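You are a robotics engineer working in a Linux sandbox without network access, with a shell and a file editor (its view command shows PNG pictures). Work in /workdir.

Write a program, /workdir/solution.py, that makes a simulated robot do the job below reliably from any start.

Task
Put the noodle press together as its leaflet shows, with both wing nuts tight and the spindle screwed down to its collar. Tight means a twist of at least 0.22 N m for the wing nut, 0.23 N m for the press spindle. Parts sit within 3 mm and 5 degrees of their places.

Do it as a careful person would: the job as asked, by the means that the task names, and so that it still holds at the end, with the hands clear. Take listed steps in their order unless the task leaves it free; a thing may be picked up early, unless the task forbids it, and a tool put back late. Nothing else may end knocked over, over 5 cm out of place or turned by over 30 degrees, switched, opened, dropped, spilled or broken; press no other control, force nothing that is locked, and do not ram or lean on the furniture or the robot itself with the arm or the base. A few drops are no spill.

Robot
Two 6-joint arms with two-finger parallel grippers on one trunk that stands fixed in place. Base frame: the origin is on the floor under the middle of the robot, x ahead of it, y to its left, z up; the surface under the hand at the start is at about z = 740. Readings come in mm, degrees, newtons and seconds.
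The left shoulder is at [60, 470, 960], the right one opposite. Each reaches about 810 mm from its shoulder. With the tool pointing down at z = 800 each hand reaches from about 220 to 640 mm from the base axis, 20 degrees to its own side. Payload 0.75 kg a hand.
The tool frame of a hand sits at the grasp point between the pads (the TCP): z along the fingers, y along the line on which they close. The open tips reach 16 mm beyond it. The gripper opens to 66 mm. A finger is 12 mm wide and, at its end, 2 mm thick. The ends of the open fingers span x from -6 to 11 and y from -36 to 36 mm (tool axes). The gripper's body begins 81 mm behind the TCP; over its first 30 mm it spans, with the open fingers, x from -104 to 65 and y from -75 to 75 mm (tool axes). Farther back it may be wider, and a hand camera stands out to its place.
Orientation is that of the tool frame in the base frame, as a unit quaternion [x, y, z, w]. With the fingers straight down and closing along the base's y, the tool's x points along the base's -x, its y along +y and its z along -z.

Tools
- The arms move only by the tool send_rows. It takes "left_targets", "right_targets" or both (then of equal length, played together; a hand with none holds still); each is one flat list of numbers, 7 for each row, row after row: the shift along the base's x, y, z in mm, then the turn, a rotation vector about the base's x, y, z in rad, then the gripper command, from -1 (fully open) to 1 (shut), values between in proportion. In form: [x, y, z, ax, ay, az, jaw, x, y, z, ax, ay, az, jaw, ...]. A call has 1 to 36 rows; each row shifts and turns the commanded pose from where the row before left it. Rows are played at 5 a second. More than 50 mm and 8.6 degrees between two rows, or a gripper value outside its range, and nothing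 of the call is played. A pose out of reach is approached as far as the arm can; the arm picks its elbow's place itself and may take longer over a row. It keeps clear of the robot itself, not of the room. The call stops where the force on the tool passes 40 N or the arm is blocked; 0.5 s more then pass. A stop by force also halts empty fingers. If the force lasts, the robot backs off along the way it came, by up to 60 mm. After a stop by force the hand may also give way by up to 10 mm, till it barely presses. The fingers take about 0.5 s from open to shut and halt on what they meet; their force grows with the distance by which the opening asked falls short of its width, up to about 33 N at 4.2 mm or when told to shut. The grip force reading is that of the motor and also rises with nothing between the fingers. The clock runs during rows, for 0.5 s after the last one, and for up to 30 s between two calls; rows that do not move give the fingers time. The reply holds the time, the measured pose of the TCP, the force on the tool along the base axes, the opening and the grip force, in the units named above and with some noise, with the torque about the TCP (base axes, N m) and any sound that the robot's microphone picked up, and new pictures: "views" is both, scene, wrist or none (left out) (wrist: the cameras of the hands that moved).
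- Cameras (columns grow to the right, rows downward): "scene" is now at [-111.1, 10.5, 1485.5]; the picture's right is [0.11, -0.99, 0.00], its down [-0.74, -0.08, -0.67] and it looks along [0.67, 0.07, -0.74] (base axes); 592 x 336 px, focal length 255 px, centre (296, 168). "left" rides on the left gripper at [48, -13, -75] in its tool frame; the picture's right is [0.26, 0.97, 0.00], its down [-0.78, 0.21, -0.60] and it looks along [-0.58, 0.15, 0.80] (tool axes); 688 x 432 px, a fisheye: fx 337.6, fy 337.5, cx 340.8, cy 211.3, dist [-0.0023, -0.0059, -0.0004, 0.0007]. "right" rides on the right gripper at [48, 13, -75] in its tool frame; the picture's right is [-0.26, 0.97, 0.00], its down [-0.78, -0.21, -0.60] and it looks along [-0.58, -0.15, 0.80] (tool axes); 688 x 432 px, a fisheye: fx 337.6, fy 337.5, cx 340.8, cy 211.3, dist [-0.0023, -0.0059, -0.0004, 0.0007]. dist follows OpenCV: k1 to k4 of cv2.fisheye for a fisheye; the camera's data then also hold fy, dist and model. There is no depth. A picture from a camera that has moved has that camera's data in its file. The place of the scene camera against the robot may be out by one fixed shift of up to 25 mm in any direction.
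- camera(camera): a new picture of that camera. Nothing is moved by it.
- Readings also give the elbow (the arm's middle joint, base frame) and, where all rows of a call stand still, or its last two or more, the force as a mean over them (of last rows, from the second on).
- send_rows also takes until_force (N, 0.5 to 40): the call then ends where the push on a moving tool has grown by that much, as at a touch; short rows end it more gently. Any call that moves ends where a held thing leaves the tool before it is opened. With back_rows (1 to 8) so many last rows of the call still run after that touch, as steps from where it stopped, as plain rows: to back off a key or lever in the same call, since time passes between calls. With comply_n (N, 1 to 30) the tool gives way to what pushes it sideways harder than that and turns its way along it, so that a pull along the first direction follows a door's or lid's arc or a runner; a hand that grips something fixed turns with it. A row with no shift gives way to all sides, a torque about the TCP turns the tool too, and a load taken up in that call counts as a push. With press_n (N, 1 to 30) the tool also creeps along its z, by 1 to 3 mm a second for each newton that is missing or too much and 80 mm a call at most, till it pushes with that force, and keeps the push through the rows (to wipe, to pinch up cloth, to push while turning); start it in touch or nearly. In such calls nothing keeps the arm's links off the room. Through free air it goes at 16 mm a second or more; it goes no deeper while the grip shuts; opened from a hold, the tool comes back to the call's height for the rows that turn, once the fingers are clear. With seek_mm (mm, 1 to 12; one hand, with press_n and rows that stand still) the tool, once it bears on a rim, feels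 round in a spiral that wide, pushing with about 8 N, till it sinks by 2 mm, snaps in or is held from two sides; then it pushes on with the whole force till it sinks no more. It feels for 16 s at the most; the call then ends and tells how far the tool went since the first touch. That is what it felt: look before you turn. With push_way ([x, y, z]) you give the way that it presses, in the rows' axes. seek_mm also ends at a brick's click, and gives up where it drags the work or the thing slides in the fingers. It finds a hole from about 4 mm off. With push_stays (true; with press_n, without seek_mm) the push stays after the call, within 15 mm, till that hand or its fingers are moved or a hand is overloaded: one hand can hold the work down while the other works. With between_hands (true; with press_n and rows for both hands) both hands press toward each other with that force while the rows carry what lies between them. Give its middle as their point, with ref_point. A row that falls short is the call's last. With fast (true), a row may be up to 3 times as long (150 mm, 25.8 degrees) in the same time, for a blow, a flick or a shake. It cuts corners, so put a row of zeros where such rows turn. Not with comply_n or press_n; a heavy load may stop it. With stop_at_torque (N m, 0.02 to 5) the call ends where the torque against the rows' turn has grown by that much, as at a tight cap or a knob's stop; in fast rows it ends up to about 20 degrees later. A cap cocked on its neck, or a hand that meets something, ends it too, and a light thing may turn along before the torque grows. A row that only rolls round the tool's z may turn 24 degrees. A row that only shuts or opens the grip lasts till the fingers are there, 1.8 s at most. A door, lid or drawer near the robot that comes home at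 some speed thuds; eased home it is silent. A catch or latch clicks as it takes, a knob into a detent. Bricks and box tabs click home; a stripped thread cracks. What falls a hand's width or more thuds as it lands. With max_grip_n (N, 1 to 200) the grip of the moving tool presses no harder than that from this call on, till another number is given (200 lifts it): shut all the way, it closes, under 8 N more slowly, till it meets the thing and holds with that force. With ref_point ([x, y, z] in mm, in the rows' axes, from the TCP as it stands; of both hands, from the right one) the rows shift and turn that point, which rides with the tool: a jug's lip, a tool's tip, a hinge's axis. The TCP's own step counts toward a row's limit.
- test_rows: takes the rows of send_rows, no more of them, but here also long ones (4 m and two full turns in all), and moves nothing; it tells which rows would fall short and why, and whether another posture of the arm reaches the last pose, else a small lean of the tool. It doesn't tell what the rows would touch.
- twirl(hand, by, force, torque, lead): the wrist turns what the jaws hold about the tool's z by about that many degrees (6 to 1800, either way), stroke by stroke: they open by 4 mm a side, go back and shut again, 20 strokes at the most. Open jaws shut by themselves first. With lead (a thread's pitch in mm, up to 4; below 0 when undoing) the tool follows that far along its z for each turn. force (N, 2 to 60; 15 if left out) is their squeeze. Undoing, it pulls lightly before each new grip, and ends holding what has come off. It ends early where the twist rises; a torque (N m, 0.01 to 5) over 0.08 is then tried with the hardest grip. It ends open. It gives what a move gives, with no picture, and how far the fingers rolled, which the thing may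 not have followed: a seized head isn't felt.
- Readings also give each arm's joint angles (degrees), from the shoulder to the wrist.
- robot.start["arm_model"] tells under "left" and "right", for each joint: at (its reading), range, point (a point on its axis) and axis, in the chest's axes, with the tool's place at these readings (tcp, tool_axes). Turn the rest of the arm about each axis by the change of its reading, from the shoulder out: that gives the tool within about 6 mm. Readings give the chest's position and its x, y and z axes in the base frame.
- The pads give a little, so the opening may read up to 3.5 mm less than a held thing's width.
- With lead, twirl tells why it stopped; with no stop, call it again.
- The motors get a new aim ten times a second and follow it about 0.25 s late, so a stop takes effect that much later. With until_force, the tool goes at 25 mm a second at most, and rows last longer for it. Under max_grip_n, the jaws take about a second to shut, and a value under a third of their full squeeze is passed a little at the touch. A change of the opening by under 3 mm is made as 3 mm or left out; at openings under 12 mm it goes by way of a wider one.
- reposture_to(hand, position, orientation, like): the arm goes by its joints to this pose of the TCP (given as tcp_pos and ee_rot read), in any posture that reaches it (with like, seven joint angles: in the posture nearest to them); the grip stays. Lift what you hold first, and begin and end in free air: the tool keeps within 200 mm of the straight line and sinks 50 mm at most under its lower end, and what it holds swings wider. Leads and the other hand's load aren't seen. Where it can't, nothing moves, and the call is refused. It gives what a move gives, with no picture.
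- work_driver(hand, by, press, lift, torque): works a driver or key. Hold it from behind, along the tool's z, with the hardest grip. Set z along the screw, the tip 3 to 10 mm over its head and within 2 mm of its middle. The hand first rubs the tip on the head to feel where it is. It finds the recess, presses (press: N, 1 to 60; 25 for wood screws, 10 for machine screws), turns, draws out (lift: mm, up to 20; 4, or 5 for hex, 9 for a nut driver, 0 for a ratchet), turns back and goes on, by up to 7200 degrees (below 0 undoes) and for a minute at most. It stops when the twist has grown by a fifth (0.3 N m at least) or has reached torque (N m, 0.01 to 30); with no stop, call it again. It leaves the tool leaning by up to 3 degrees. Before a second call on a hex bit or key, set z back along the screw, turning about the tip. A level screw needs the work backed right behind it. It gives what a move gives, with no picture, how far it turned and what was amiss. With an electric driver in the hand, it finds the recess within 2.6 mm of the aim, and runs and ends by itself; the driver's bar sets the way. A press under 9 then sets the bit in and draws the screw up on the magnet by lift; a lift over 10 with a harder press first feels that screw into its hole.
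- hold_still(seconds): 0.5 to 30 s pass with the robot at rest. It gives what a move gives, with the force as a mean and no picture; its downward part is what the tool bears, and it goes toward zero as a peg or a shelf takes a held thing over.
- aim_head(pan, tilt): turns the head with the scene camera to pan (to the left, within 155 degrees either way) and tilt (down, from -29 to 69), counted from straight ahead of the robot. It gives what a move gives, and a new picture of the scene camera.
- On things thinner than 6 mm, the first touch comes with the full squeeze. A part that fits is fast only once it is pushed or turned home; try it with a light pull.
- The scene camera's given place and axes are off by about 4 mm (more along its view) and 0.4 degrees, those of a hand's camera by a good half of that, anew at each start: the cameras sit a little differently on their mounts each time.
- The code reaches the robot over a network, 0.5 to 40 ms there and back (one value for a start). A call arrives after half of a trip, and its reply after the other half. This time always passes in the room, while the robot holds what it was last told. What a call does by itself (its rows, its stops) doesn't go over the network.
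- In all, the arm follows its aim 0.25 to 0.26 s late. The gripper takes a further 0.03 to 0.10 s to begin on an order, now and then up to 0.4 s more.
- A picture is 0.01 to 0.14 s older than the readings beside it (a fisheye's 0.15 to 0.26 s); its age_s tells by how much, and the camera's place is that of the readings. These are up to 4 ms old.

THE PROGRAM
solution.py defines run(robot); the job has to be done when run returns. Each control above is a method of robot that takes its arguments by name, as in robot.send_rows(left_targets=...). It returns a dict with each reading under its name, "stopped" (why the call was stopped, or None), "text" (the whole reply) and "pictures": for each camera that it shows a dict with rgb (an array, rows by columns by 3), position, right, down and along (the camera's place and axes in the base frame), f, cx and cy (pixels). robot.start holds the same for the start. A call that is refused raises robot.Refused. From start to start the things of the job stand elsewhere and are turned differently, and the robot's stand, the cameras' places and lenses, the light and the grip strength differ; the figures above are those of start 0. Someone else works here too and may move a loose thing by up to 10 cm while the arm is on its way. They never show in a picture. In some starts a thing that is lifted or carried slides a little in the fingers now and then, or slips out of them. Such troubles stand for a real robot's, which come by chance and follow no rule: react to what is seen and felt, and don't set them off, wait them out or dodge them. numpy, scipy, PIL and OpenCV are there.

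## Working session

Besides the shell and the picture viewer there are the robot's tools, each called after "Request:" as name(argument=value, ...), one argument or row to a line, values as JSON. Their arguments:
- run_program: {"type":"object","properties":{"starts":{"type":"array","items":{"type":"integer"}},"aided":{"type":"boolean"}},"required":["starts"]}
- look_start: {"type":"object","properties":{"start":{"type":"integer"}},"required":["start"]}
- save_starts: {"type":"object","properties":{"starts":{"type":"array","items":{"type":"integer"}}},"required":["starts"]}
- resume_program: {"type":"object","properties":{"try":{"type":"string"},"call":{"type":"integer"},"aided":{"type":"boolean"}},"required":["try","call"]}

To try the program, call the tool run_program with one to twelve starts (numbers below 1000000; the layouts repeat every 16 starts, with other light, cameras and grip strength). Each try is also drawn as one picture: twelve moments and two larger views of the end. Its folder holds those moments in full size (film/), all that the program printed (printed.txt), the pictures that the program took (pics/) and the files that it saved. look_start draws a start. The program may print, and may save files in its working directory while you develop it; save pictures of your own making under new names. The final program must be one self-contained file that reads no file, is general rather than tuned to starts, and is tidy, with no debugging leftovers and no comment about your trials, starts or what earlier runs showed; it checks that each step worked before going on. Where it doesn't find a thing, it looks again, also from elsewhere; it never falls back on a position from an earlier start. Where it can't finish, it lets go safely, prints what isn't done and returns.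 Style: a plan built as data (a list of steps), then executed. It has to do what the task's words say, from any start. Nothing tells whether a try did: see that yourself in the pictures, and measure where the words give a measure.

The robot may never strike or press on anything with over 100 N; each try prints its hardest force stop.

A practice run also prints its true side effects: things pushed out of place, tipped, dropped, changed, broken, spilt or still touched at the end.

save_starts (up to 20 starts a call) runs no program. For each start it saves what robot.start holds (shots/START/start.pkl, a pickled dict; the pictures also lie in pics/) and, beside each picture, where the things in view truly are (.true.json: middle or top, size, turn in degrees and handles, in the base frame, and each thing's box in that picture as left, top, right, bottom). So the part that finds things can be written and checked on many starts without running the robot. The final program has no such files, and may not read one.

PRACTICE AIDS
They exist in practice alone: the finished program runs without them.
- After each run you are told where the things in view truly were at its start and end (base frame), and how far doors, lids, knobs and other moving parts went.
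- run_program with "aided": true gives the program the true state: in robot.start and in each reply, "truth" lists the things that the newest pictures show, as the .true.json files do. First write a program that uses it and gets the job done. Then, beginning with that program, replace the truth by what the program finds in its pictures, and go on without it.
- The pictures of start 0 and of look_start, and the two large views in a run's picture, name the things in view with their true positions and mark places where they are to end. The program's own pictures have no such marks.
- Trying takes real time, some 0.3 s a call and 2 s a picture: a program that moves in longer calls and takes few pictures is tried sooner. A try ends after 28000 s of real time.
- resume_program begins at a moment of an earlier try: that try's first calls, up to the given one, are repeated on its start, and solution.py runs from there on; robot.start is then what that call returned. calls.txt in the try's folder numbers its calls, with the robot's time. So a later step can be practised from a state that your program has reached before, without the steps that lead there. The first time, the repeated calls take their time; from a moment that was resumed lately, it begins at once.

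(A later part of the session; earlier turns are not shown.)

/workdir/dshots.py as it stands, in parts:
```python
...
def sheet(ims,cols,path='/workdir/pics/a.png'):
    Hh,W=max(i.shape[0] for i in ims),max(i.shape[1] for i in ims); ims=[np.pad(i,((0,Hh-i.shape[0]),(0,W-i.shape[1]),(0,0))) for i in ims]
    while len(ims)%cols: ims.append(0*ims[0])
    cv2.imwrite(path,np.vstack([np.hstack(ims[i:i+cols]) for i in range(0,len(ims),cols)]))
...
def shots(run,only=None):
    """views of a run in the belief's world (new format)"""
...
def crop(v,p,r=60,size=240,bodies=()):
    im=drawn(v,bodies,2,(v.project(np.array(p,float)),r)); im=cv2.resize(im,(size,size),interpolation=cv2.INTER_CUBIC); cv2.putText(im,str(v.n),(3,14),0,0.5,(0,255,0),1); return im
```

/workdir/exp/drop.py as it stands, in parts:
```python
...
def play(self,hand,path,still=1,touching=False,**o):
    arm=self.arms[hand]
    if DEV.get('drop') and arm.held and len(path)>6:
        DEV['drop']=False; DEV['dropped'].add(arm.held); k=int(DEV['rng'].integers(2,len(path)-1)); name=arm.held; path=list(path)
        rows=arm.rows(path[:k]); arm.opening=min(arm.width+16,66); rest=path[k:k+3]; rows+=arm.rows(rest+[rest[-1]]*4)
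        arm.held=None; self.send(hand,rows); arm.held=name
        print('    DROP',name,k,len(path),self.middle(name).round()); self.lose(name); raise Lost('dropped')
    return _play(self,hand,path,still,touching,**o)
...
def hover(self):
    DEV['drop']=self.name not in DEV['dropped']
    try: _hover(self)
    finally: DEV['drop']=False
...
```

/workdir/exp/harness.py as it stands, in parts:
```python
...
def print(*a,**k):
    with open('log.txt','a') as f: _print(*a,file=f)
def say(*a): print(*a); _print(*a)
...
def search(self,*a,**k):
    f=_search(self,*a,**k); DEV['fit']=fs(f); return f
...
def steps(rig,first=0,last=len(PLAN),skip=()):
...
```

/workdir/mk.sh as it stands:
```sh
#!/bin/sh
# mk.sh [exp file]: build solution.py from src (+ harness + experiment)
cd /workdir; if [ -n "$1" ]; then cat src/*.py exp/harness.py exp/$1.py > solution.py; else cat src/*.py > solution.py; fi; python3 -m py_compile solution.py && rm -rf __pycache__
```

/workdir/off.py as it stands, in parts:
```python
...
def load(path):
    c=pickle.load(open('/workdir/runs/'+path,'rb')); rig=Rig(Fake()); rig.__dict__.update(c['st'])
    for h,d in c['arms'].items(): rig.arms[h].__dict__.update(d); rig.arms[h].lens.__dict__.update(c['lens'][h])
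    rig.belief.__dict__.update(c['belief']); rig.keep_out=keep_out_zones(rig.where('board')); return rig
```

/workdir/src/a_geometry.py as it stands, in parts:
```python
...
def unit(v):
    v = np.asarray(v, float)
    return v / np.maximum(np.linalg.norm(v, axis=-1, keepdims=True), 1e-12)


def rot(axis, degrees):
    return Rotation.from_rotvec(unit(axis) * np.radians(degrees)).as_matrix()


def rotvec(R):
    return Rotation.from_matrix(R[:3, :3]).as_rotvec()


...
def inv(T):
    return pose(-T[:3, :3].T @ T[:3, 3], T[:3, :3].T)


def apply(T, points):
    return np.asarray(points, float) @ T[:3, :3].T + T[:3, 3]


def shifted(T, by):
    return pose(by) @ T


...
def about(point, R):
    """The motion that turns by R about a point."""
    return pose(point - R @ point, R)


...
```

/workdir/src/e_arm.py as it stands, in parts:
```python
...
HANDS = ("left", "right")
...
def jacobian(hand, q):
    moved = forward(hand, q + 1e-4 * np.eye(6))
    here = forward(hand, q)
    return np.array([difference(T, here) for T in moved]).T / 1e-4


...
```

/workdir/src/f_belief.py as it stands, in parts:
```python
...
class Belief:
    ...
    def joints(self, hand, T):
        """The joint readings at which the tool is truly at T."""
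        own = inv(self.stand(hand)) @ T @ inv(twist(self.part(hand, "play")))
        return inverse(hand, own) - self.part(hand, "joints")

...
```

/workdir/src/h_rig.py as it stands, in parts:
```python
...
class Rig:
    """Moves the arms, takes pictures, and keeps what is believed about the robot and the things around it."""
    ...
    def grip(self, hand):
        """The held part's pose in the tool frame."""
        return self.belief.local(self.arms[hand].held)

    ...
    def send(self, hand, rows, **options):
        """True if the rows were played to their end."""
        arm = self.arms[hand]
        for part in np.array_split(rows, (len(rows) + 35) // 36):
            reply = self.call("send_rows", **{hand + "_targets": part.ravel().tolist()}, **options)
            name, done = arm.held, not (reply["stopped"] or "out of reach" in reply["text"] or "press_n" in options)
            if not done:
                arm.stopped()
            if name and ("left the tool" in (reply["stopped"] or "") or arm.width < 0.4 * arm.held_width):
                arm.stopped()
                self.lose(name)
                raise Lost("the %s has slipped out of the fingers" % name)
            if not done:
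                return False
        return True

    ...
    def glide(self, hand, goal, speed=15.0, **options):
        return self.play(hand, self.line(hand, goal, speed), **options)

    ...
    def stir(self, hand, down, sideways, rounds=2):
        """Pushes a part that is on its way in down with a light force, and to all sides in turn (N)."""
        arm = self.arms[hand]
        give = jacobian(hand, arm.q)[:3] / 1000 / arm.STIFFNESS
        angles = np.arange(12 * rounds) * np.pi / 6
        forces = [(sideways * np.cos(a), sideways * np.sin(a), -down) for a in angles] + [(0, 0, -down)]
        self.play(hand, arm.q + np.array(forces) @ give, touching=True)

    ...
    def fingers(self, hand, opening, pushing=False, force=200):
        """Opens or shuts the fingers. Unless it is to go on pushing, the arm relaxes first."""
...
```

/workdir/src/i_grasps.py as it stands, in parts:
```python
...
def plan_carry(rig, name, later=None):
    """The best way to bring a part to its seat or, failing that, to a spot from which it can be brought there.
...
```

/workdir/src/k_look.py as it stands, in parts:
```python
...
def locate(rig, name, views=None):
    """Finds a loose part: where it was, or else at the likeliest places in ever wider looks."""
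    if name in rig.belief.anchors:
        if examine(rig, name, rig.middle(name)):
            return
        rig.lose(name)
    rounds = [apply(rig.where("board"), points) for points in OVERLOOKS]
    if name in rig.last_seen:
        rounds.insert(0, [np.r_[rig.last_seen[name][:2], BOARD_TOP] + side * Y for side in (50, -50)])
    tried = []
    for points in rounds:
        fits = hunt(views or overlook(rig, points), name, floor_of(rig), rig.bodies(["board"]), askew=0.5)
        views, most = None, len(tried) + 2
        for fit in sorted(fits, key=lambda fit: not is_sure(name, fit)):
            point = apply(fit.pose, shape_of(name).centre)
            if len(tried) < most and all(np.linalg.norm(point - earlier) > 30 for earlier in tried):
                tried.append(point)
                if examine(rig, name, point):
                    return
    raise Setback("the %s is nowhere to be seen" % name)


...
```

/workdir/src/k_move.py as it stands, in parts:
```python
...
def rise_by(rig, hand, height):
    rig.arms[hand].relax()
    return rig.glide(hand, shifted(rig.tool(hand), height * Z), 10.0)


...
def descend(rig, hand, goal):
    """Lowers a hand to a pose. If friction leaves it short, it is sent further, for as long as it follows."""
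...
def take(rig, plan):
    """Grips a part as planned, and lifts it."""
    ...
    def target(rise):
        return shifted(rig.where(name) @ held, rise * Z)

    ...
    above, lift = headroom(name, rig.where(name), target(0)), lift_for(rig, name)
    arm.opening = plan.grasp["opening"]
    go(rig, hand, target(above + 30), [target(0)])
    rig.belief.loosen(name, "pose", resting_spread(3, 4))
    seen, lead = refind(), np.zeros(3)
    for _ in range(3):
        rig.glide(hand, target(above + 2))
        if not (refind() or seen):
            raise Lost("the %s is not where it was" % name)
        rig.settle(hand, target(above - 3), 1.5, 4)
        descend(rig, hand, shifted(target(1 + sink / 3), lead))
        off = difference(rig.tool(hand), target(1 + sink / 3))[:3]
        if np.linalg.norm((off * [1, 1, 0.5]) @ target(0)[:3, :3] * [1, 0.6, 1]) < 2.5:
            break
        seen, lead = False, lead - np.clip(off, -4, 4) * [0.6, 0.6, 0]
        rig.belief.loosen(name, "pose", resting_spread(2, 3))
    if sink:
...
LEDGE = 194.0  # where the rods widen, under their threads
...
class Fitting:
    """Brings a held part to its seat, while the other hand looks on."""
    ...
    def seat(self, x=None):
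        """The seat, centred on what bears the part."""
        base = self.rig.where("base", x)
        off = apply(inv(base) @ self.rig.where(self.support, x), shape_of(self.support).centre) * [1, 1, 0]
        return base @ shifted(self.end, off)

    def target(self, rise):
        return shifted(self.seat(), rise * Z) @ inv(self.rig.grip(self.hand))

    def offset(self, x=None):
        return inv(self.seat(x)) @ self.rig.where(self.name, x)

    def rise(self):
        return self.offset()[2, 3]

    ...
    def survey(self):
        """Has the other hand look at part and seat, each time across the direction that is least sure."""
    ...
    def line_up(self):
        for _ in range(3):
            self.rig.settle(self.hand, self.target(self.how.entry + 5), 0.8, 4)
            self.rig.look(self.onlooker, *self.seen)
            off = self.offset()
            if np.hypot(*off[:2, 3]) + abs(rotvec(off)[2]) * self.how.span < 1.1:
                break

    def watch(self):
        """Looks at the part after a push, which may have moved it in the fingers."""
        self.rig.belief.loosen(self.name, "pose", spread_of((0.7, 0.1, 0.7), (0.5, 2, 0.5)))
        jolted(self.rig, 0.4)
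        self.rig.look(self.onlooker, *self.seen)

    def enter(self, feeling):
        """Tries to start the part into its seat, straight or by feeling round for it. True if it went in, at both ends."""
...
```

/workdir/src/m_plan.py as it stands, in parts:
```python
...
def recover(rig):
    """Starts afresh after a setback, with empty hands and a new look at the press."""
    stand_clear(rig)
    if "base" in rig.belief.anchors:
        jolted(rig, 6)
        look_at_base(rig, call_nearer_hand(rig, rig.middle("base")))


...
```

```bash
cd /workdir
for s in 57 50 49 53 59 62; do echo "== $s"; grep -E "DROP|PLAN|=== END|^ \[|examine.*True" runs/041_start$s/log.txt | grep -v "dropped\]" | sed -E 's/ +plan_carry PLAN [a-z]+( left| right)? / P:/; s/ pt\[.*w([0-9]+) take ([0-9]+).*/ w\1 t\2/; s/ +examine.*True.*/ e/; s/=== END ([0-9]+) (.).* ([0-9]+) s/ =\2\3@/; s/ +DROP ([a-z]+).* ([0-9]+) ([0-9]+) \[.* ([0-9]+)\. *\]/ DROP \1 z\4/; s/\[[0-9]+ (#[0-9]+) (the [a-z]+|there is) /[\1 /; s/VIA\[[^]]*\]/VIA/; s/ fall[0-9]+//; s/is nowhere to be seen/nowhere/; s/has slipped out of the fingers/slip/; s/ to take the [a-z ]*//; s/is not where it was/gone/' | tr -d '\n' | tr '@' '\n' | grep DROP | sed 's/^.*DROP//'; done; python3 - <<'E'
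import json,glob,numpy as np
R=[]
for f in sorted(glob.glob('/workdir/shots/*/pics/*.true.json')):
    t=json.load(open(f)); t=t if isinstance(t,list) else t.get('things')
    l=[x for x in t if 'leaflet' in x['name']]; b=[x for x in t if x['name']=='noodle press board']
    if l and b: R.append((*(np.array(l[0]['centre'])-b[0]['centre'])[:2],l[0]['yaw'])); e=l[0]
print(sorted(set(R))); print({k:e[k] for k in e if k!='box'})
E
```

```text
== 57
 cradle z1014 e P:r 1.7 w7 t27 =T322
 die z1037 e P:r 12.9 VIA w58 t45 e P:l 0.8 w58 t55 =T240
 barrel z1048 e P:l 0.6 w49 t30 =T206
 piston z961 [#334 nowhere] e [#381 no way] e [#394 no way] =F549
 sleeve z1038 e P:r 0.9 w21 t2 =T200
 sleeve z1024 e P:r 1.3 w21 t10 =T198
 bar z843 e P:l 0.7 w32 t50 [#581 slip] e P:l 0.7 w32 t45 =T251
 nut z864 e P:l 5.2 VIA w40 t6 e P:l 1.8 w39 t49 =T257
 nut z861 e P:r 2.1 w39 t49 [#779 right slip] =T203
 spindle z1008 [#872 nowhere] [#943 nowhere] [#1013 nowhere] =F915
== 50
 cradle z989 e P:l 1.0 w7 t7 =T264
 die z877 [#203 nowhere] [#276 nowhere] [#350 nowhere] =F880
 sleeve z1073 e [#411 no way] e [#418 no way] e [#426 no way] =F295
 sleeve z997 e P:r 1.2 w21 t40 =T199
== 49
 cradle z1063 e P:l 1.1 w7 t10 [#71 slip] e P:l 2.1 w7 t5 =T269
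 die z1003 e P:l 13.8 VIA w58 t45 e P:l 0.9 w58 t10 =T248
 barrel z1043 e P:l 0.1 w49 t10 =T169
 piston z958 e P:l 0.5 w41 t30 =T180
 sleeve z1062 e P:l 1.9 w21 t10 =T223
 sleeve z1029 e P:r 1.2 w21 t10 =T191
 bar z1037 e P:l 0.3 w32 t0 [#503 slip] e P:l 0.3 w32 t0 =T262
 nut z1078 e P:r 1.9 w39 t41 =T292
 nut z922 e P:r 0.4 w39 t15 =T230
 spindle z929 e P:r 10.4 VIA w17 t14 e P:r 2.0 w17 t37 =T232
== 53
 cradle z1059 e P:l 5.7 VIA w7 t62 [#73 gone] e P:l 5.7 VIA w7 t71 [#86 gone] e P:l 7.3 VIA w7 t75 [#100 gone] =F260
== 59
 cradle z880 e P:l 0.6 w7 t5 =T228
 die z899 e P:l 0.5 w58 t0 =T163
 barrel z870 e P:l 0.1 w49 t10 =T152
 piston z1023 e [#291 no way] e [#305 no way] e [#319 no way] =F323
 sleeve z1028 e [#359 no way] e [#367 no way] e [#375 no way] =F195
 sleeve z972 e P:r 6.5 VIA w21 t25 e P:l 0.9 w21 t50 =T283
== 62
 cradle z833 e P:l 2.8 w7 t35 [#101 slip] =F270
[(np.float64(296.0), np.float64(104.0), -88.0), (np.float64(300.0), np.float64(-51.0), -86.0), (np.float64(300.0), np.float64(16.0), -90.0), (np.float64(302.0), np.float64(-18.0), -95.0), (np.float64(315.0), np.float64(-11.0), -91.0), (np.float64(323.0), np.float64(-30.0), -101.0), (np.float64(325.0), np.float64(-13.0), -87.0)]
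{'name': 'noodle press leaflet', 'centre': [707.0, -94.0, 873.0], 'size': [420.0, 193.0, 265.0], 'yaw': -90.0, 'tilt': 0, 'foot_top_z': [740.0, 1005.0]}
```

```bash
cd /workdir && cat > t1.py <<'E'
from dshots import *
ims=[]
for run,name,after in (('041_start57','press spindle',805),('041_start50','noodle die',130),('041_start53','cradle plate',45),('041_start59','spacer sleeve',345),('041_start62','cradle plate',60)):
    R=pickle.load(open('runs/%s/shots.pkl'%run,'rb')); C=[]
    for s in R:
        if s['n']<after or s['owner']=='scene': continue
        for t in s['truth']:
            if t['name']==name and (name!='spacer sleeve' or t['centre'][1]>100):
                p=apply(inv(s['world']),np.array(t['centre'],float)); d=p-s['pose'][:3,3]
                if unit(d)@s['pose'][:3,2]>0.85: C.append((np.linalg.norm(d)-(s['n']*20 if '62' in run else 0),s['n'],p,t['tilt']))
    C=sorted(C,key=lambda c:c[0])[:2]; S=shots(run,[c[1] for c in C]); print(run,[(c[1],c[3]) for c in C])
    for _,n,p,_ in C: ims.append(crop(S[n],p,130,320))
sheet(ims[::2]+ims[1::2],5)
E
python3 t1.py; awk '/DROP/{p=1} p' runs/041_start62/log.txt | tail -32 | cut -c1-150 | sed 's/| base[^|]*//'
```

```text
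041_start57 [(962, 91), (819, 91)]
041_start50 [(222, 27), (150, 27)]
041_start53 [(46, 0), (62, 0)]
041_start59 [(397, 0), (346, 0)]
041_start62 [(99, 7), (95, 7)]
    enter True feel=False off [ -0.3   1.1 130.6] [0.3 0.2 0.3] 
      glide to 190 [  1.2  -1.1 196.8] [ -0.7   0.9 179.9] F[ 2. -2.  5.]
 #87 look right | cradle 0.76/336 z2.3 at[509 -11 957] t3 err[ 0.6 -0.4 -0.5] y90 t4
      glide to 198 [  0.   -0.8 202.9] [   0.6   -0.1 -179.9] F[-10.  11.  -6.]
      stir (3, 2) [  0.5   1.  196.6] [   0.7    1.9 -179.5] F[ 6. -6.  1.]
      glide to 191 [  0.8   0.2 194.3] [   0.4   -0.  -179.8] F[ 12. -11.  -1.]
 #91 look right | cradle 0.74/330 z3.6 at[508 -11 953] t7 err[ 1.1 -0.6 -0.4] y90 t7
      glide to 194 [  0.9  -2.  200.8] [   1.    -0.9 -179.6] F[-5.  6. -2.]
      stir (3, 3) [  1.3  -0.4 191.1] [   0.8    1.5 -179.3] F[11. -9.  4.]
      glide to 185 [  1.2  -0.5 191.3] [   1.1   -0.3 -179.6] F[ 12. -14.   0.]
 #95 look right | cradle 0.76/334 z3.5 at[509 -11 950] t7 err[ 0.6 -0.7  0.3] y90 t7
      glide to 191 [ -5.2   0.6 204.6] [   2.3   -2.3 -179.8] F[ 3. -2. -5.]
      stir (3, 4) [  4.5   5.5 198.9] [   4.    -1.7 -178.4] F[ 9. -6. -0.]
      glide to 193 [  3.7   4.2 197.6] [   3.1   -2.2 -179. ] F[ 2. -2. -4.]
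 #99 look right | cradle 0.50/240 z6.6 NO at[511  -6 957] t2 err[8.8 3.9 5.6] y89 t7
      glide to 198 [ -0.7   7.4 205.4] [   2.4   -1.7 -179.1] F[ 4. -2. -8.]
 #101 send_rows STOPPED stopped in row 20 (left hand): the held thing left the tool; the commanded pose is now the measured one []
 [3 #101 the cradle has slipped out of the fingers]
Setback at 'slide the cradle plate down the rods': the cradle has slipped out of the fingers.
Setback at 'slide the cradle plate down the rods': no free way for the left arm.
Setback at 'slide the cradle plate down the rods': no free way for the left arm.
=== END 3 False 270 s
FAILED 3
Setback at 'clear': no free way for the left arm.
Setback at 'clear': no free way for the left arm.
Setback at 'clear': no free way for the left arm.
Setback at 'clear': no free way for the left arm.
Setback at 'clear': no free way for the left arm.
Setback at 'clear': no free way for the left arm.
Setback at 'clear': no free way for the left arm.
Setback at 'clear': no free way for the left arm.
real 685 s, cpu 135, calls 101, 309 MB
```

View /workdir/pics/a.png

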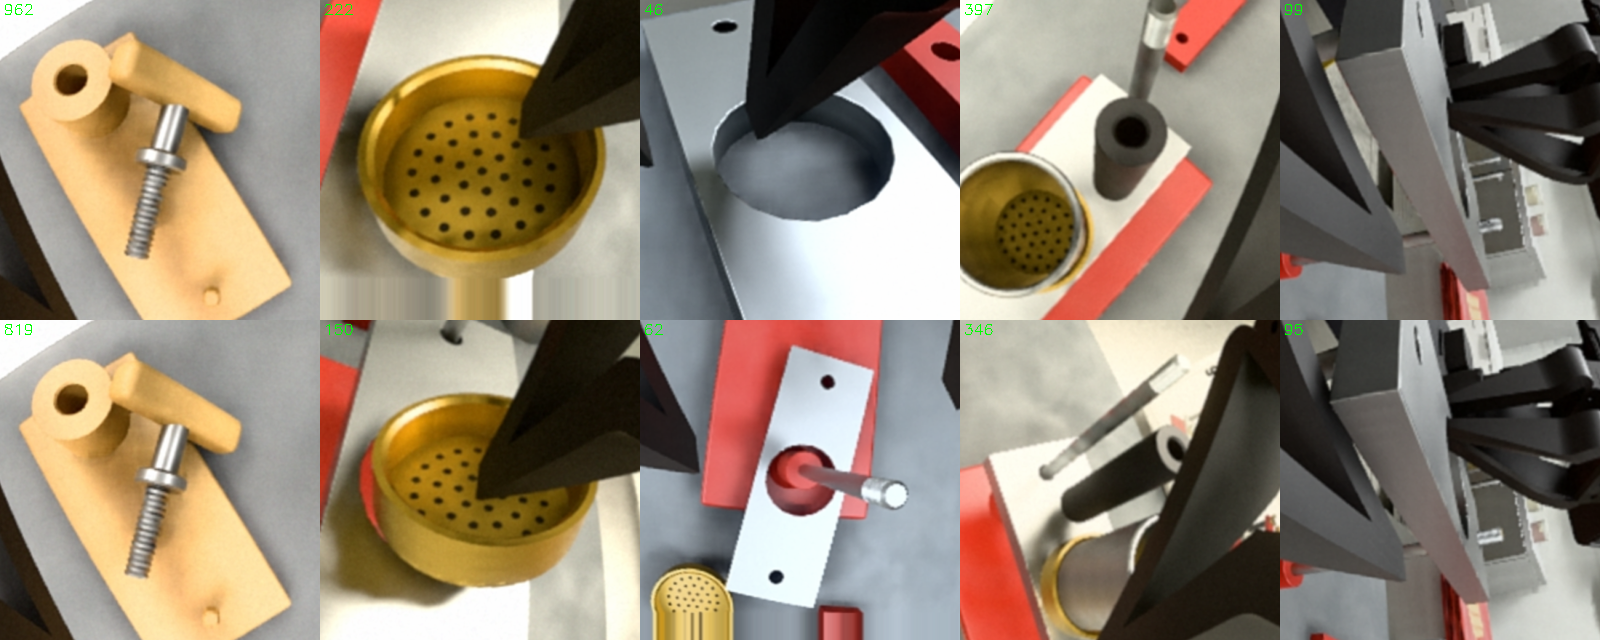

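```bash
cd /workdir && cat > t7.py <<'E'
import re,glob,sys
for r in sorted(sum((glob.glob('runs/%s_*'%a) for a in sys.argv[2:]),[])):
    try: L=open(r+'/log.txt').read().split('\n')
    except: continue
    on=False; o=''
    for l in L:
        m=re.search(r'PLAN (\w+).* fall(\d+).*put (\d+)',l)
        if m: on=m.group(1)==sys.argv[1]; head='lean'+m.group(3); t=''
        if not on: continue
        m=re.search(r'\| %s.* t(\d+) err.* t(\d+)'%sys.argv[1],l)
        if m: t='t%s/%s'%m.groups(); o+=' '+t if o.endswith(')') or o[-1:].isdigit() and 'g' in o[-9:] else ''
        m=re.search(r'enter (\w)',l)
        if m: o+=' | %s e%s %s'%(head,m.group(1),t)
        m=re.search(r'(glide to (\d+)|stir \(.*\)) \[\s*(\S+)\s+(\S+)\s+(\S+)\s*\]',l)
        if m: o+=(' g%s>'%m.group(2) if m.group(2) else ' S')+'%.0f'%float(m.group(5))
    if 'S' in o or 'eF' in o: print(r[5:],o[:210])
    elif o: print(r[5:],o[:20],'ok')
E
python3 t7.py cradle 038 039 040 041; echo; python3 t7.py bar 038 039 040 041 | grep -v ok$; python3 t7.py bar 038 039 040 041 | grep -c ok$;  python3 t7.py sleeve 038 039 040 041 | grep -v ok$
```

```text
038_start17  | lean10 eT t0/0 g1 ok
038_start18  | lean15 eT t1/3 g190>192 g186>191 t2/3 g191>192 S183 g165>166 g148>149 g131>132 g114>114 g96>98
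038_start21  | lean20 eT t1/1 g190>197 t5/5 g198>200 S197 g191>195 t5/8 g199>200 S197 g191>193 g187>187 g181>182 g163>163 g145>145 g127>128 g110>108 g92>92
038_start22  | lean45 eT t1/0 g198>200 t1/1 g200>200 S191 g185>190 t2/1 g189>191 S177
038_start27  | lean10 eT t0/0 g1 ok
038_start30  | lean35 eT t1/0 g197>200 t0/0 g201>200 S193 g187>189 g183>187 t6/5 g186>190 S193 g187>189 g183>187 t6/6 g186>190 S202 g196>198 g193>194 g188>193 t1/1 g192>195 S206 g190>207 t0/0 g204>204 S197 g191>197 t0/2 g1
039_start32  | lean10 eT t2/2 g190>191 g185>190 t1/1 g190>194 S192 g186>187 g181>180 g162>162 g144>145 g127>128 g110>110 g92>93 g75>78 t3/3 g78>76 S73
039_start35  | lean15 eT t0/1 g1 ok
039_start38  | lean45 eT t0/0 g196>199 t0/0 g199>200 S182 g172>171
039_start40  | lean20 eT t0/0 g198>198 g192>193 g187>192 t0/0 g192>192 S186 g168>167 g149>149 g131>130 g113>112 g94>93
039_start44  | lean15 eT t0/0 g1 ok
039_start47  | lean10 eT t0/0 g1 ok
040_start32  | lean10 eT t0/0 g1 ok
040_start50  | lean15 eT t0/0 g1 ok
040_start52  | lean10 eT t0/0 g190>192 g186>190 t2/2 g190>192 S179 g161>162 g144>145 g127>128 g110>108 g90>91 g73>74
040_start55  | lean35 eT t0/1 g190>192 g186>189 t1/1 g189>195 S182 g164>166
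040_start61  | lean10 eT t0/0 g190>192 g186>192 t1/1 g192>197 S197 g191>194 g188>190 g184>186 g168>170 g152>154 g136>136 g118>119 g101>104 g86>87 g72>75
041_start49  | lean5 eT t0/180 g ok
041_start50  | lean15 eT t0/1 g190>193 g187>191 t1/1 g191>193 S188 g182>181 g163>165 g147>150 g132>134 g116>117 g99>102 g92>95
041_start57  | lean20 eT t0/0 g190>194 g187>192 t0/0 g192>193 S181 g163>166 g148>152 g134>133 g115>117 g99>101
041_start59  | lean10 eT t1/1 g1 ok
041_start62  | lean35 eT t0/1 g190>197 t3/4 g198>203 S197 g191>194 t7/7 g194>201 S191 g185>191 t7/7 g191>205 S199 g193>198 t2/7 g198>205

038_start17  | lean0 eT t1/1 g197>196 g190>192 g186>192 t1/0 g192>192 S186 g176>178
038_start18  | lean25 eT t1/1 g190>194 g188>191 t1/1 g191>194 S188 g182>185 t5/5 g185>189 S180
038_start22  | lean55 eF t1/0 | lean55 eF t0/0 | lean55 eT t2/1 g176>184 t0/0 g183>183 S176
038_start27  | lean10 eF t1/1 | lean10 eT t1/0 g198>198 g192>190 g184>184 g176>179
039_start35  | lean25 eT t0/0 g198>198 g192>193 g187>190 t0/1 g190>189 S181
039_start38  | lean55 eT t0/7 g190>192 g186>190 t6/6 g198>199 S187 g181>183 g176>178
039_start44  | lean15 eT t1/1 g197>200 t1/1 g201>203 S195 g189>193 t1/1 g192>194 S192 g186>185 g176>178
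039_start47  | lean10 eT t1/2 g190>192 g186>187 g181>183 t2/2 g183>185 S191 g185>188 t1/1 g188>190 S193 g187>189 g183>184 g176>180
040_start32  | lean20 eT t1/0 g198>198 g192>194 g188>191 t1/1 g191>190 S183 g176>180
040_start55  | lean50 eT t1/0 g190>192 g186>189 t1/1 g188>188 S178
7
038_start17  | lean40 eT t0/0 g194>194 g189>189 g183>183 g165>165 g147>147 g129>130 g112>112 g94>95 g86>88 t0/0 | lean30 eF t1/1 | lean30 eT t0/0 g197>203 S194 g188>191 S185 g167>162 g145>144 g126>126 g108>108 g89>89
038_start18  | lean60 eT t0/0 g196>196 g190>189 g183>180 g162>162 g144>143 g125>125 g107>108 g96>96 t0/0 | lean30 eT t1/1 g194>195 g189>189 g183>186 S178 g160>160 g142>140 g122>122 g104>104 g86>88
038_start27  | lean60 eT t1/0 g193>192 g186>186 g168>164 g146>147 g129>128 g110>110 g91>91 t0/0 | lean40 eF t1/2 | lean40 eT t0/1 g189>189 g183>182 g164>162 g144>144 g126>125 g107>107 g89>89
038_start30  | lean70 eT t0/0 g196>196 g190>192 g186>191 S179 g161>160 g142>144 g126>129 g111>114 g97>101 g86>89 t0/0 | lean30 eT t0/1 g195>196 g190>190 g184>184 g166>162 g144>143 g125>124 g106>105 g87>88
039_start44  | lean40 eT t0/0 g197>197 g191>196 S185 g167>172 g153>154 g135>137 g119>120 g102>103 g86>88 t0/0 | lean10 eT t0/0 g195>196 g190>192 g186>191 S182 g165>166 g148>151 g133>136 g118>118 g100>100 g86>89
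039_start47  | lean70 eT t1/1 g193>196 S188 g182>186 S174 g156>158 g140>146 t2/1 g145>146 S131 g113>117 g99>104 g86>90 t0/0 | lean20 eT t0/1 g190>192 g187>191 S183 g165>168 g150>149 g131>130 g112>112 g94>94 g86>90
040_start52  | lean50 eF t7/7 | lean50 eT t1/3 g195>196 g190>192 g186>192 S180 g162>162 g145>144 g126>126 g108>112 g94>96 g86>89 t0/0 | lean20 eT t1/1 g194>193 g187>192 S187 g181>178 g160>160 g142>139 g121>120 g102>101 g86
040_start55  | lean70 eT t1/0 g194>193 g187>185 g167>167 g149>150 g132>133 g115>118 g99>100 g86>88 t0/0 | lean30 eT t0/0 g194>193 g187>190 S182 g164>164 g146>146 g128>128 g110>110 g91>91
```

```bash
cd /workdir && cat > exp/ledge.py <<'E'
def wiggle(F,variant,catches):
    rig,hand=F.rig,F.hand; arm=rig.arms[hand]; J=jacobian(hand,arm.q); give=np.vstack([J[:3]/1000,J[5]])/arm.STIFFNESS; ledge=LEDGE-F.end[2,3]
    if variant=='A':
        rig.glide(hand,F.target(F.rise()),3.0,touching=True); rig.stir(hand,3,min(1+catches,4))
    elif variant=='B':
        rig.glide(hand,F.target(F.rise()),3.0,touching=True)
        k=np.arange(33); s=min(1+0.5*catches,3)*np.sin(k*np.pi/4); a=k*np.pi/32+catches
        rig.play(hand,arm.q+np.c_[s*np.cos(a),s*np.sin(a),-2+0*k,0.1*np.sin(k*np.pi*3/16)]@give,touching=True)
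    elif variant=='C':
        k=np.arange(33); s=4*np.sin(k*np.pi/4); a=k*np.pi/32+catches; top=F.rise()+F.how.span*abs(F.offset()[2,1]); T=F.target(top-4); c=F.seat()[:3,3]
        rig.play(hand,rig.belief.joints(hand,np.array([shifted(about(c,rot(Z,1.5*np.sin(i*np.pi*3/16)))@T,(x,y,0)) for i,x,y in zip(k,s*np.cos(a),s*np.sin(a))])),touching=True)
    else:
        rig.glide(hand,F.target(ledge+8),3.0,touching=True); F.watch()
def trial(F,variant,rng):
    rig,hand=F.rig,F.hand; ledge=LEDGE-F.end[2,3]; g0=rig.grip(hand); catches=0; tmax=0; c0=rig.reply['clock']
    top=lambda: F.rise()+F.how.span*abs(F.offset()[2,1])
    for _ in range(3):
        if F.rise()<ledge+5: rig.glide(hand,F.target(ledge+9+_*3),5.0,touching=True); F.watch()
    if top()>F.how.entry-1.5: return None
    T=shifted(about(F.seat()[:3,3],rot(Z,rng.normal(0,0.8)))@F.target(ledge-5),(*rng.normal(0,1.5,2),0))
    while catches<5:
        descend(rig,hand,T); F.watch(); t=np.degrees(abs(F.offset()[2,1])); tmax=max(tmax,t); print('     top %.1f tilt %.1f'%(top()-ledge,t))
        if top()<ledge-1.8: break
        if top()>F.how.entry-1.5: catches=7; break
        catches+=1; wiggle(F,variant,catches); T=F.target(min(ledge-5,F.rise()))
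    print('TRIAL',variant,catches,'tmax %.0f turned %.0f time %.0f'%(tmax,np.degrees(np.linalg.norm(rotvec(inv(g0)@rig.grip(hand)))),rig.reply['clock']-c0)); return catches
def main(robot):
    rig=Rig(robot); steps(rig,0,2); rng=np.random.default_rng(1); n=0; R={v:[] for v in 'ABCD'}; t0=rig.reply['clock']; free=0
    for attempt in range(4):
        try:
            if attempt: recover(rig)
            locate(rig,'cradle'); plan=plan_carry(rig,'cradle'); take(rig,plan); F=Fitting(rig,plan)
            while rig.reply['clock']-t0<1000:
                F.hover(); F.survey(); F.line_up()
                if F.enter(False):
                    while rig.reply['clock']-t0<1000:
                        c=trial(F,'ABCD'[n%4],rng)
                        if c is None: break
                        if c: R['ABCD'[n%4]].append(c); n+=1
                        else: free+=1
                rig.glide(F.hand,F.target(F.how.entry+18),8.0)
            break
        except Setback as e:
            say(e,'ABCD'[n%4]); R['ABCD'[n%4]].append(9); n+=1
            for h in HANDS:
                if rig.arms[h].opening<1 and not rig.arms[h].held: rig.fingers(h,20); rise_by(rig,h,70)
    say(R,'free',free)
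E
./mk.sh ledge
```

```text
(no output)
```

Request:
run_program(
  starts=[62,21,38,61,32,44],
  aided=true,
)

```text
start 62: the program ran to its end; ended at 1082 s after 672 calls; force stops 0; side effects: press cradle is still touched; picture: runs/042_start62/film.png
truly, at the start (base frame, mm): cradle plate middle [385.0, 322.0, 759.0], turned -85.0 degrees; noodle die middle [326.0, 77.0, 760.0], turned -18.0 degrees; press barrel middle [531.0, 398.0, 777.0], turned -179.0 degrees; piston middle [622.0, 334.0, 781.0], turned 162.0 degrees; spacer sleeve middle [577.0, -207.0, 807.0], turned -90.0 degrees; spacer sleeve middle [577.0, -257.0, 807.0], turned -90.0 degrees; cross bar middle [554.0, 266.0, 760.0], turned 81.0 degrees; wing nut middle [460.0, -389.0, 750.0], turned 97.0 degrees; wing nut middle [399.0, -45.0, 761.0], turned -86.0 degrees; press spindle middle [577.0, -315.0, 803.0], turned 0.0 degrees; press base middle [507.0, -10.0, 857.0], turned -90.0 degrees; noodle press board middle [507.0, -10.0, 746.0], turned -90.0 degrees; drying stand middle [577.0, -265.0, 775.0], turned -90.0 degrees
truly, at the end (base frame, mm): cradle plate middle [499.0, -12.0, 982.0], turned 86.0 degrees; noodle die middle [320.0, 77.0, 759.0], turned -16.0 degrees; press barrel middle [531.0, 398.0, 777.0], turned -179.0 degrees; piston middle [622.0, 334.0, 781.0], turned 162.0 degrees; spacer sleeve middle [577.0, -207.0, 807.0], turned -90.0 degrees; spacer sleeve middle [577.0, -257.0, 807.0], turned -90.0 degrees; cross bar middle [554.0, 266.0, 760.0], turned 81.0 degrees; wing nut middle [460.0, -395.0, 749.0], turned 99.0 degrees; wing nut middle [399.0, -42.0, 760.0], turned -87.0 degrees; press spindle middle [577.0, -315.0,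 803.0], turned 0.0 degrees; press base middle [503.0, -12.0, 857.0], turned -92.0 degrees; noodle press board middle [507.0, -10.0, 746.0], turned -90.0 degrees; drying stand middle [577.0, -265.0, 775.0], turned -90.0 degrees; noodle press leaflet middle [822.0, -72.0, 873.0], turned -81.0 degrees
sim s by step 0:21 1:55
{'A': [1, 1], 'B': [1, 1], 'C': [1], 'D': [2]} free 79
real 2310 s, cpu 147, calls 672, 304 MB

start 21: the program ran to its end; ended at 1011 s after 589 calls; force stops 0; side effects: none; picture: runs/042_start21/film.png
truly, at the start (base frame, mm): cradle plate middle [292.0, 140.0, 759.0], turned -90.0 degrees; noodle die middle [467.0, 70.0, 764.0], turned -90.0 degrees; press barrel middle [526.0, 224.0, 789.0], turned 179.0 degrees; piston middle [430.0, 303.0, 769.0], turned -20.0 degrees; spacer sleeve middle [477.0, -307.0, 807.0], turned -90.0 degrees; spacer sleeve middle [477.0, -357.0, 807.0], turned -90.0 degrees; cross bar middle [362.0, 159.0, 760.0], turned -95.0 degrees; wing nut middle [228.0, -178.0, 750.0], turned 0.0 degrees; wing nut middle [374.0, -344.0, 761.0], turned -167.0 degrees; press spindle middle [477.0, -415.0, 803.0], turned 0.0 degrees; press base middle [407.0, -110.0, 857.0], turned -90.0 degrees; noodle press board middle [407.0, -110.0, 746.0], turned -90.0 degrees; drying stand middle [477.0, -365.0, 775.0], turned -90.0 degrees
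truly, at the end (base frame, mm): cradle plate middle [405.0, -111.0, 834.0], turned -90.0 degrees; noodle die middle [466.0, 70.0, 764.0], turned -90.0 degrees; press barrel middle [525.0, 224.0, 789.0], turned 179.0 degrees; piston middle [430.0, 303.0, 769.0], turned -20.0 degrees; spacer sleeve middle [476.0, -307.0, 807.0], turned -90.0 degrees; spacer sleeve middle [476.0, -357.0, 807.0], turned -90.0 degrees; cross bar middle [361.0, 159.0, 760.0], turned -95.0 degrees; wing nut middle [222.0, -178.0, 749.0], turned 2.0 degrees; wing nut middle [375.0, -344.0, 760.0], turned -167.0 degrees; press spindle middle [476.0, -415.0, 803.0], turned 0.0 degrees; press base middle [405.0, -110.0, 857.0], turned -90.0 degrees; noodle press board middle [406.0, -110.0, 746.0], turned -90.0 degrees; drying stand middle [476.0, -365.0, 775.0], turned -90.0 degrees; noodle press leaflet middle [721.0, -92.0, 873.0], turned -89.0 degrees
sim s by step 0:20 1:55
the cradle has slipped out of the fingers C
there is no way to take the cradle D
the fingers missed the cradle A
the fingers missed the cradle B
{'A': [1, 9], 'B': [1, 9], 'C': [9], 'D': [9]} free 100
real 2127 s, cpu 160, calls 589, 305 MB

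start 38: the program ran to its end; ended at 810 s after 383 calls; force stops 0; side effects: none; picture: runs/042_start38/film.png
truly, at the start (base frame, mm): cradle plate middle [392.0, 190.0, 759.0], turned -90.0 degrees; noodle die middle [638.0, 237.0, 764.0], turned 146.0 degrees; press barrel middle [524.0, 344.0, 777.0], turned 110.0 degrees; piston middle [562.0, 265.0, 781.0], turned -90.0 degrees; spacer sleeve middle [577.0, -257.0, 807.0], turned -90.0 degrees; spacer sleeve middle [577.0, -307.0, 807.0], turned -90.0 degrees; cross bar middle [482.0, 190.0, 760.0], turned -90.0 degrees; wing nut middle [648.0, -251.0, 761.0], turned 172.0 degrees; press spindle middle [577.0, -365.0, 803.0], turned 0.0 degrees; press base middle [507.0, -60.0, 857.0], turned -90.0 degrees; noodle press board middle [507.0, -60.0, 746.0], turned -90.0 degrees
truly, at the end (base frame, mm): cradle plate middle [508.0, -62.0, 834.0], turned -89.0 degrees; noodle die middle [639.0, 235.0, 764.0], turned 146.0 degrees; press barrel middle [524.0, 344.0, 777.0], turned 110.0 degrees; piston middle [563.0, 263.0, 781.0], turned -90.0 degrees; spacer sleeve middle [578.0, -259.0, 807.0], turned -90.0 degrees; spacer sleeve middle [578.0, -309.0, 807.0], turned -90.0 degrees; cross bar middle [483.0, 188.0, 760.0], turned -90.0 degrees; wing nut middle [676.0, -342.0, 760.0], turned 84.0 degrees; wing nut middle [652.0, -253.0, 760.0], turned 172.0 degrees; press spindle middle [578.0, -367.0, 803.0], turned 0.0 degrees; press base middle [509.0, -63.0, 857.0], turned -90.0 degrees; noodle press board middle [508.0, -62.0, 746.0], turned -90.0 degrees; drying stand middle [578.0, -317.0, 775.0], turned -90.0 degrees; noodle press leaflet middle [808.0, -95.0,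 873.0], turned -91.0 degrees
sim s by step 0:21 1:127
the cradle has slipped out of the fingers B
no free way for the left arm C
no free way for the left arm D
no free way for the left arm A
{'A': [1, 1, 1, 1, 1, 9], 'B': [1, 1, 1, 3, 9], 'C': [3, 1, 1, 1, 9], 'D': [1, 5, 5, 5, 9]} free 8
real 1657 s, cpu 137, calls 383, 370 MB

start 61: the program ran to its end; ended at 1044 s after 501 calls; force stops 0; side effects: none; picture: runs/042_start61/film.png
truly, at the start (base frame, mm): cradle plate middle [392.0, 340.0, 759.0], turned -90.0 degrees; noodle die middle [617.0, 261.0, 764.0], turned -11.0 degrees; press barrel middle [583.0, 398.0, 789.0], turned 29.0 degrees; piston middle [509.0, 497.0, 769.0], turned 48.0 degrees; spacer sleeve middle [577.0, -107.0, 807.0], turned -90.0 degrees; spacer sleeve middle [577.0, -157.0, 807.0], turned -90.0 degrees; cross bar middle [482.0, 340.0, 760.0], turned -90.0 degrees; wing nut middle [629.0, -275.0, 761.0], turned -154.0 degrees; wing nut middle [348.0, -55.0, 761.0], turned -55.0 degrees; press spindle middle [577.0, -215.0, 803.0], turned 0.0 degrees; press base middle [507.0, 90.0, 857.0], turned -90.0 degrees; noodle press board middle [507.0, 90.0, 746.0], turned -90.0 degrees; drying stand middle [577.0, -165.0, 775.0], turned -90.0 degrees
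truly, at the end (base frame, mm): cradle plate middle [507.0, 91.0, 834.0], turned 89.0 degrees; noodle die middle [617.0, 261.0, 764.0], turned -11.0 degrees; press barrel middle [583.0, 398.0, 789.0], turned 29.0 degrees; piston middle [509.0, 497.0, 769.0], turned 48.0 degrees; spacer sleeve middle [576.0, -107.0, 807.0], turned -90.0 degrees; spacer sleeve middle [576.0, -157.0, 807.0], turned -90.0 degrees; cross bar middle [482.0, 340.0, 760.0], turned -90.0 degrees; wing nut middle [630.0, -274.0, 760.0], turned -154.0 degrees; wing nut middle [349.0, -57.0, 760.0], turned -54.0 degrees; press spindle middle [576.0, -215.0, 803.0], turned 0.0 degrees; press base middle [506.0, 90.0, 857.0], turned -91.0 degrees; noodle press board middle [507.0, 90.0, 746.0], turned -90.0 degrees; drying stand middle [576.0, -165.0, 775.0], turned -90.0 degrees; noodle press leaflet middle [828.0, 113.0, 873.0], turned -96.0 degrees
sim s by step 0:22 1:44
the cradle has slipped out of the fingers A
the cradle is not where it was B
the cradle has slipped out of the fingers A
the fingers missed the cradle B
{'A': [1, 2, 1, 9, 1, 9], 'B': [1, 2, 1, 9, 1, 9], 'C': [1, 1, 1, 1, 2], 'D': [5, 1, 5, 3, 5]} free 15
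real 2054 s, cpu 165, calls 501, 305 MB

start 32: the program ran to its end; ended at 1194 s after 657 calls; force stops 0; side effects: press cradle is still touched; picture: runs/042_start32/film.png
truly, at the start (base frame, mm): cradle plate middle [319.0, 354.0, 759.0], turned -107.0 degrees; noodle die middle [558.0, 207.0, 764.0], turned 111.0 degrees; press barrel middle [493.0, 360.0, 789.0], turned -16.0 degrees; piston middle [487.0, 434.0, 769.0], turned 5.0 degrees; spacer sleeve middle [527.0, -157.0, 807.0], turned -90.0 degrees; spacer sleeve middle [527.0, -207.0, 807.0], turned -90.0 degrees; cross bar middle [432.0, 290.0, 760.0], turned -90.0 degrees; wing nut middle [341.0, -124.0, 761.0], turned 100.0 degrees; wing nut middle [614.0, -258.0, 761.0], turned -21.0 degrees; press spindle middle [527.0, -265.0, 803.0], turned 0.0 degrees; press base middle [457.0, 40.0, 857.0], turned -90.0 degrees; noodle press board middle [457.0, 40.0, 746.0], turned -90.0 degrees; drying stand middle [527.0, -215.0, 775.0], turned -90.0 degrees
truly, at the end (base frame, mm): cradle plate middle [456.0, 42.0, 990.0], turned 90.0 degrees; noodle die middle [558.0, 207.0, 764.0], turned 111.0 degrees; press barrel middle [493.0, 360.0, 789.0], turned -16.0 degrees; piston middle [487.0, 434.0, 769.0], turned 5.0 degrees; spacer sleeve middle [527.0, -157.0, 807.0], turned -90.0 degrees; spacer sleeve middle [527.0, -207.0, 807.0], turned -90.0 degrees; cross bar middle [432.0, 290.0, 760.0], turned -90.0 degrees; wing nut middle [341.0, -127.0, 760.0], turned 100.0 degrees; press spindle middle [527.0, -265.0, 803.0], turned 0.0 degrees; press base middle [457.0, 40.0, 857.0], turned -90.0 degrees; noodle press board middle [457.0, 40.0, 746.0], turned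 -90.0 degrees; noodle press leaflet middle [773.0, 67.0, 873.0], turned -93.0 degrees; drying stand middle [527.0, -215.0, 775.0], turned -90.0 degrees
sim s by step 0:19 1:111
{'A': [1], 'B': [1], 'C': [1], 'D': [2]} free 96
real 2172 s, cpu 181, calls 657, 364 MB

start 44: the program ran to its end; ended at 1131 s after 641 calls; force stops 0; side effects: none; picture: runs/042_start44/film.png
truly, at the start (base frame, mm): cradle plate middle [292.0, 240.0, 759.0], turned -90.0 degrees; noodle die middle [539.0, 111.0, 764.0], turned -5.0 degrees; press barrel middle [452.0, 218.0, 789.0], turned 53.0 degrees; piston middle [437.0, 424.0, 760.0], turned -4.0 degrees; spacer sleeve middle [477.0, -207.0, 807.0], turned -90.0 degrees; spacer sleeve middle [477.0, -257.0, 807.0], turned -90.0 degrees; cross bar middle [477.0, 291.0, 760.0], turned -1.0 degrees; wing nut middle [364.0, -188.0, 761.0], turned -166.0 degrees; wing nut middle [314.0, -94.0, 761.0], turned -64.0 degrees; press spindle middle [477.0, -315.0, 803.0], turned 0.0 degrees; press base middle [407.0, -10.0, 857.0], turned -90.0 degrees; noodle press board middle [407.0, -10.0, 746.0], turned -90.0 degrees; drying stand middle [477.0, -265.0, 775.0], turned -90.0 degrees; noodle press leaflet middle [732.0, -23.0, 873.0], turned -87.0 degrees
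truly, at the end (base frame, mm): cradle plate middle [408.0, -11.0, 834.0], turned 90.0 degrees; noodle die middle [539.0, 110.0, 764.0], turned -4.0 degrees; press barrel middle [383.0, 222.0, 789.0], turned 55.0 degrees; piston middle [437.0, 424.0, 760.0], turned -4.0 degrees; spacer sleeve middle [478.0, -208.0, 807.0], turned -90.0 degrees; spacer sleeve middle [478.0, -258.0, 807.0], turned -90.0 degrees; cross bar middle [477.0, 290.0, 760.0], turned 0.0 degrees; wing nut middle [367.0, -189.0, 760.0], turned -167.0 degrees; wing nut middle [315.0, -98.0, 760.0], turned -63.0 degrees; press spindle middle [478.0, -316.0, 803.0], turned 0.0 degrees; drying stand middle [478.0, -266.0, 775.0], turned -90.0 degrees; staff t-shirt middle [574.0, 523.0, 784.0], its own corners (two of the hem, then the upper outer ends) [[480.0, 514.0, 744.0], [584.0, 542.0, 742.0], [493.0, 393.0, 752.0], [504.0, 582.0, 741.0]], the middle of its top edge [685.0, 490.0, 745.0], 12% lying open; press base middle [408.0, -12.0, 857.0], turned -90.0 degrees; noodle press board middle [408.0, -11.0, 746.0], turned -90.0 degrees
sim s by step 0:19 1:55
the cradle has slipped out of the fingers A
the cradle is not where it was B
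the cradle is not where it was C
the cradle is not where it was D
{'A': [1, 9], 'B': [1, 9], 'C': [1, 9], 'D': [1, 9]} free 96
real 2060 s, cpu 169, calls 641, 302 MB
```

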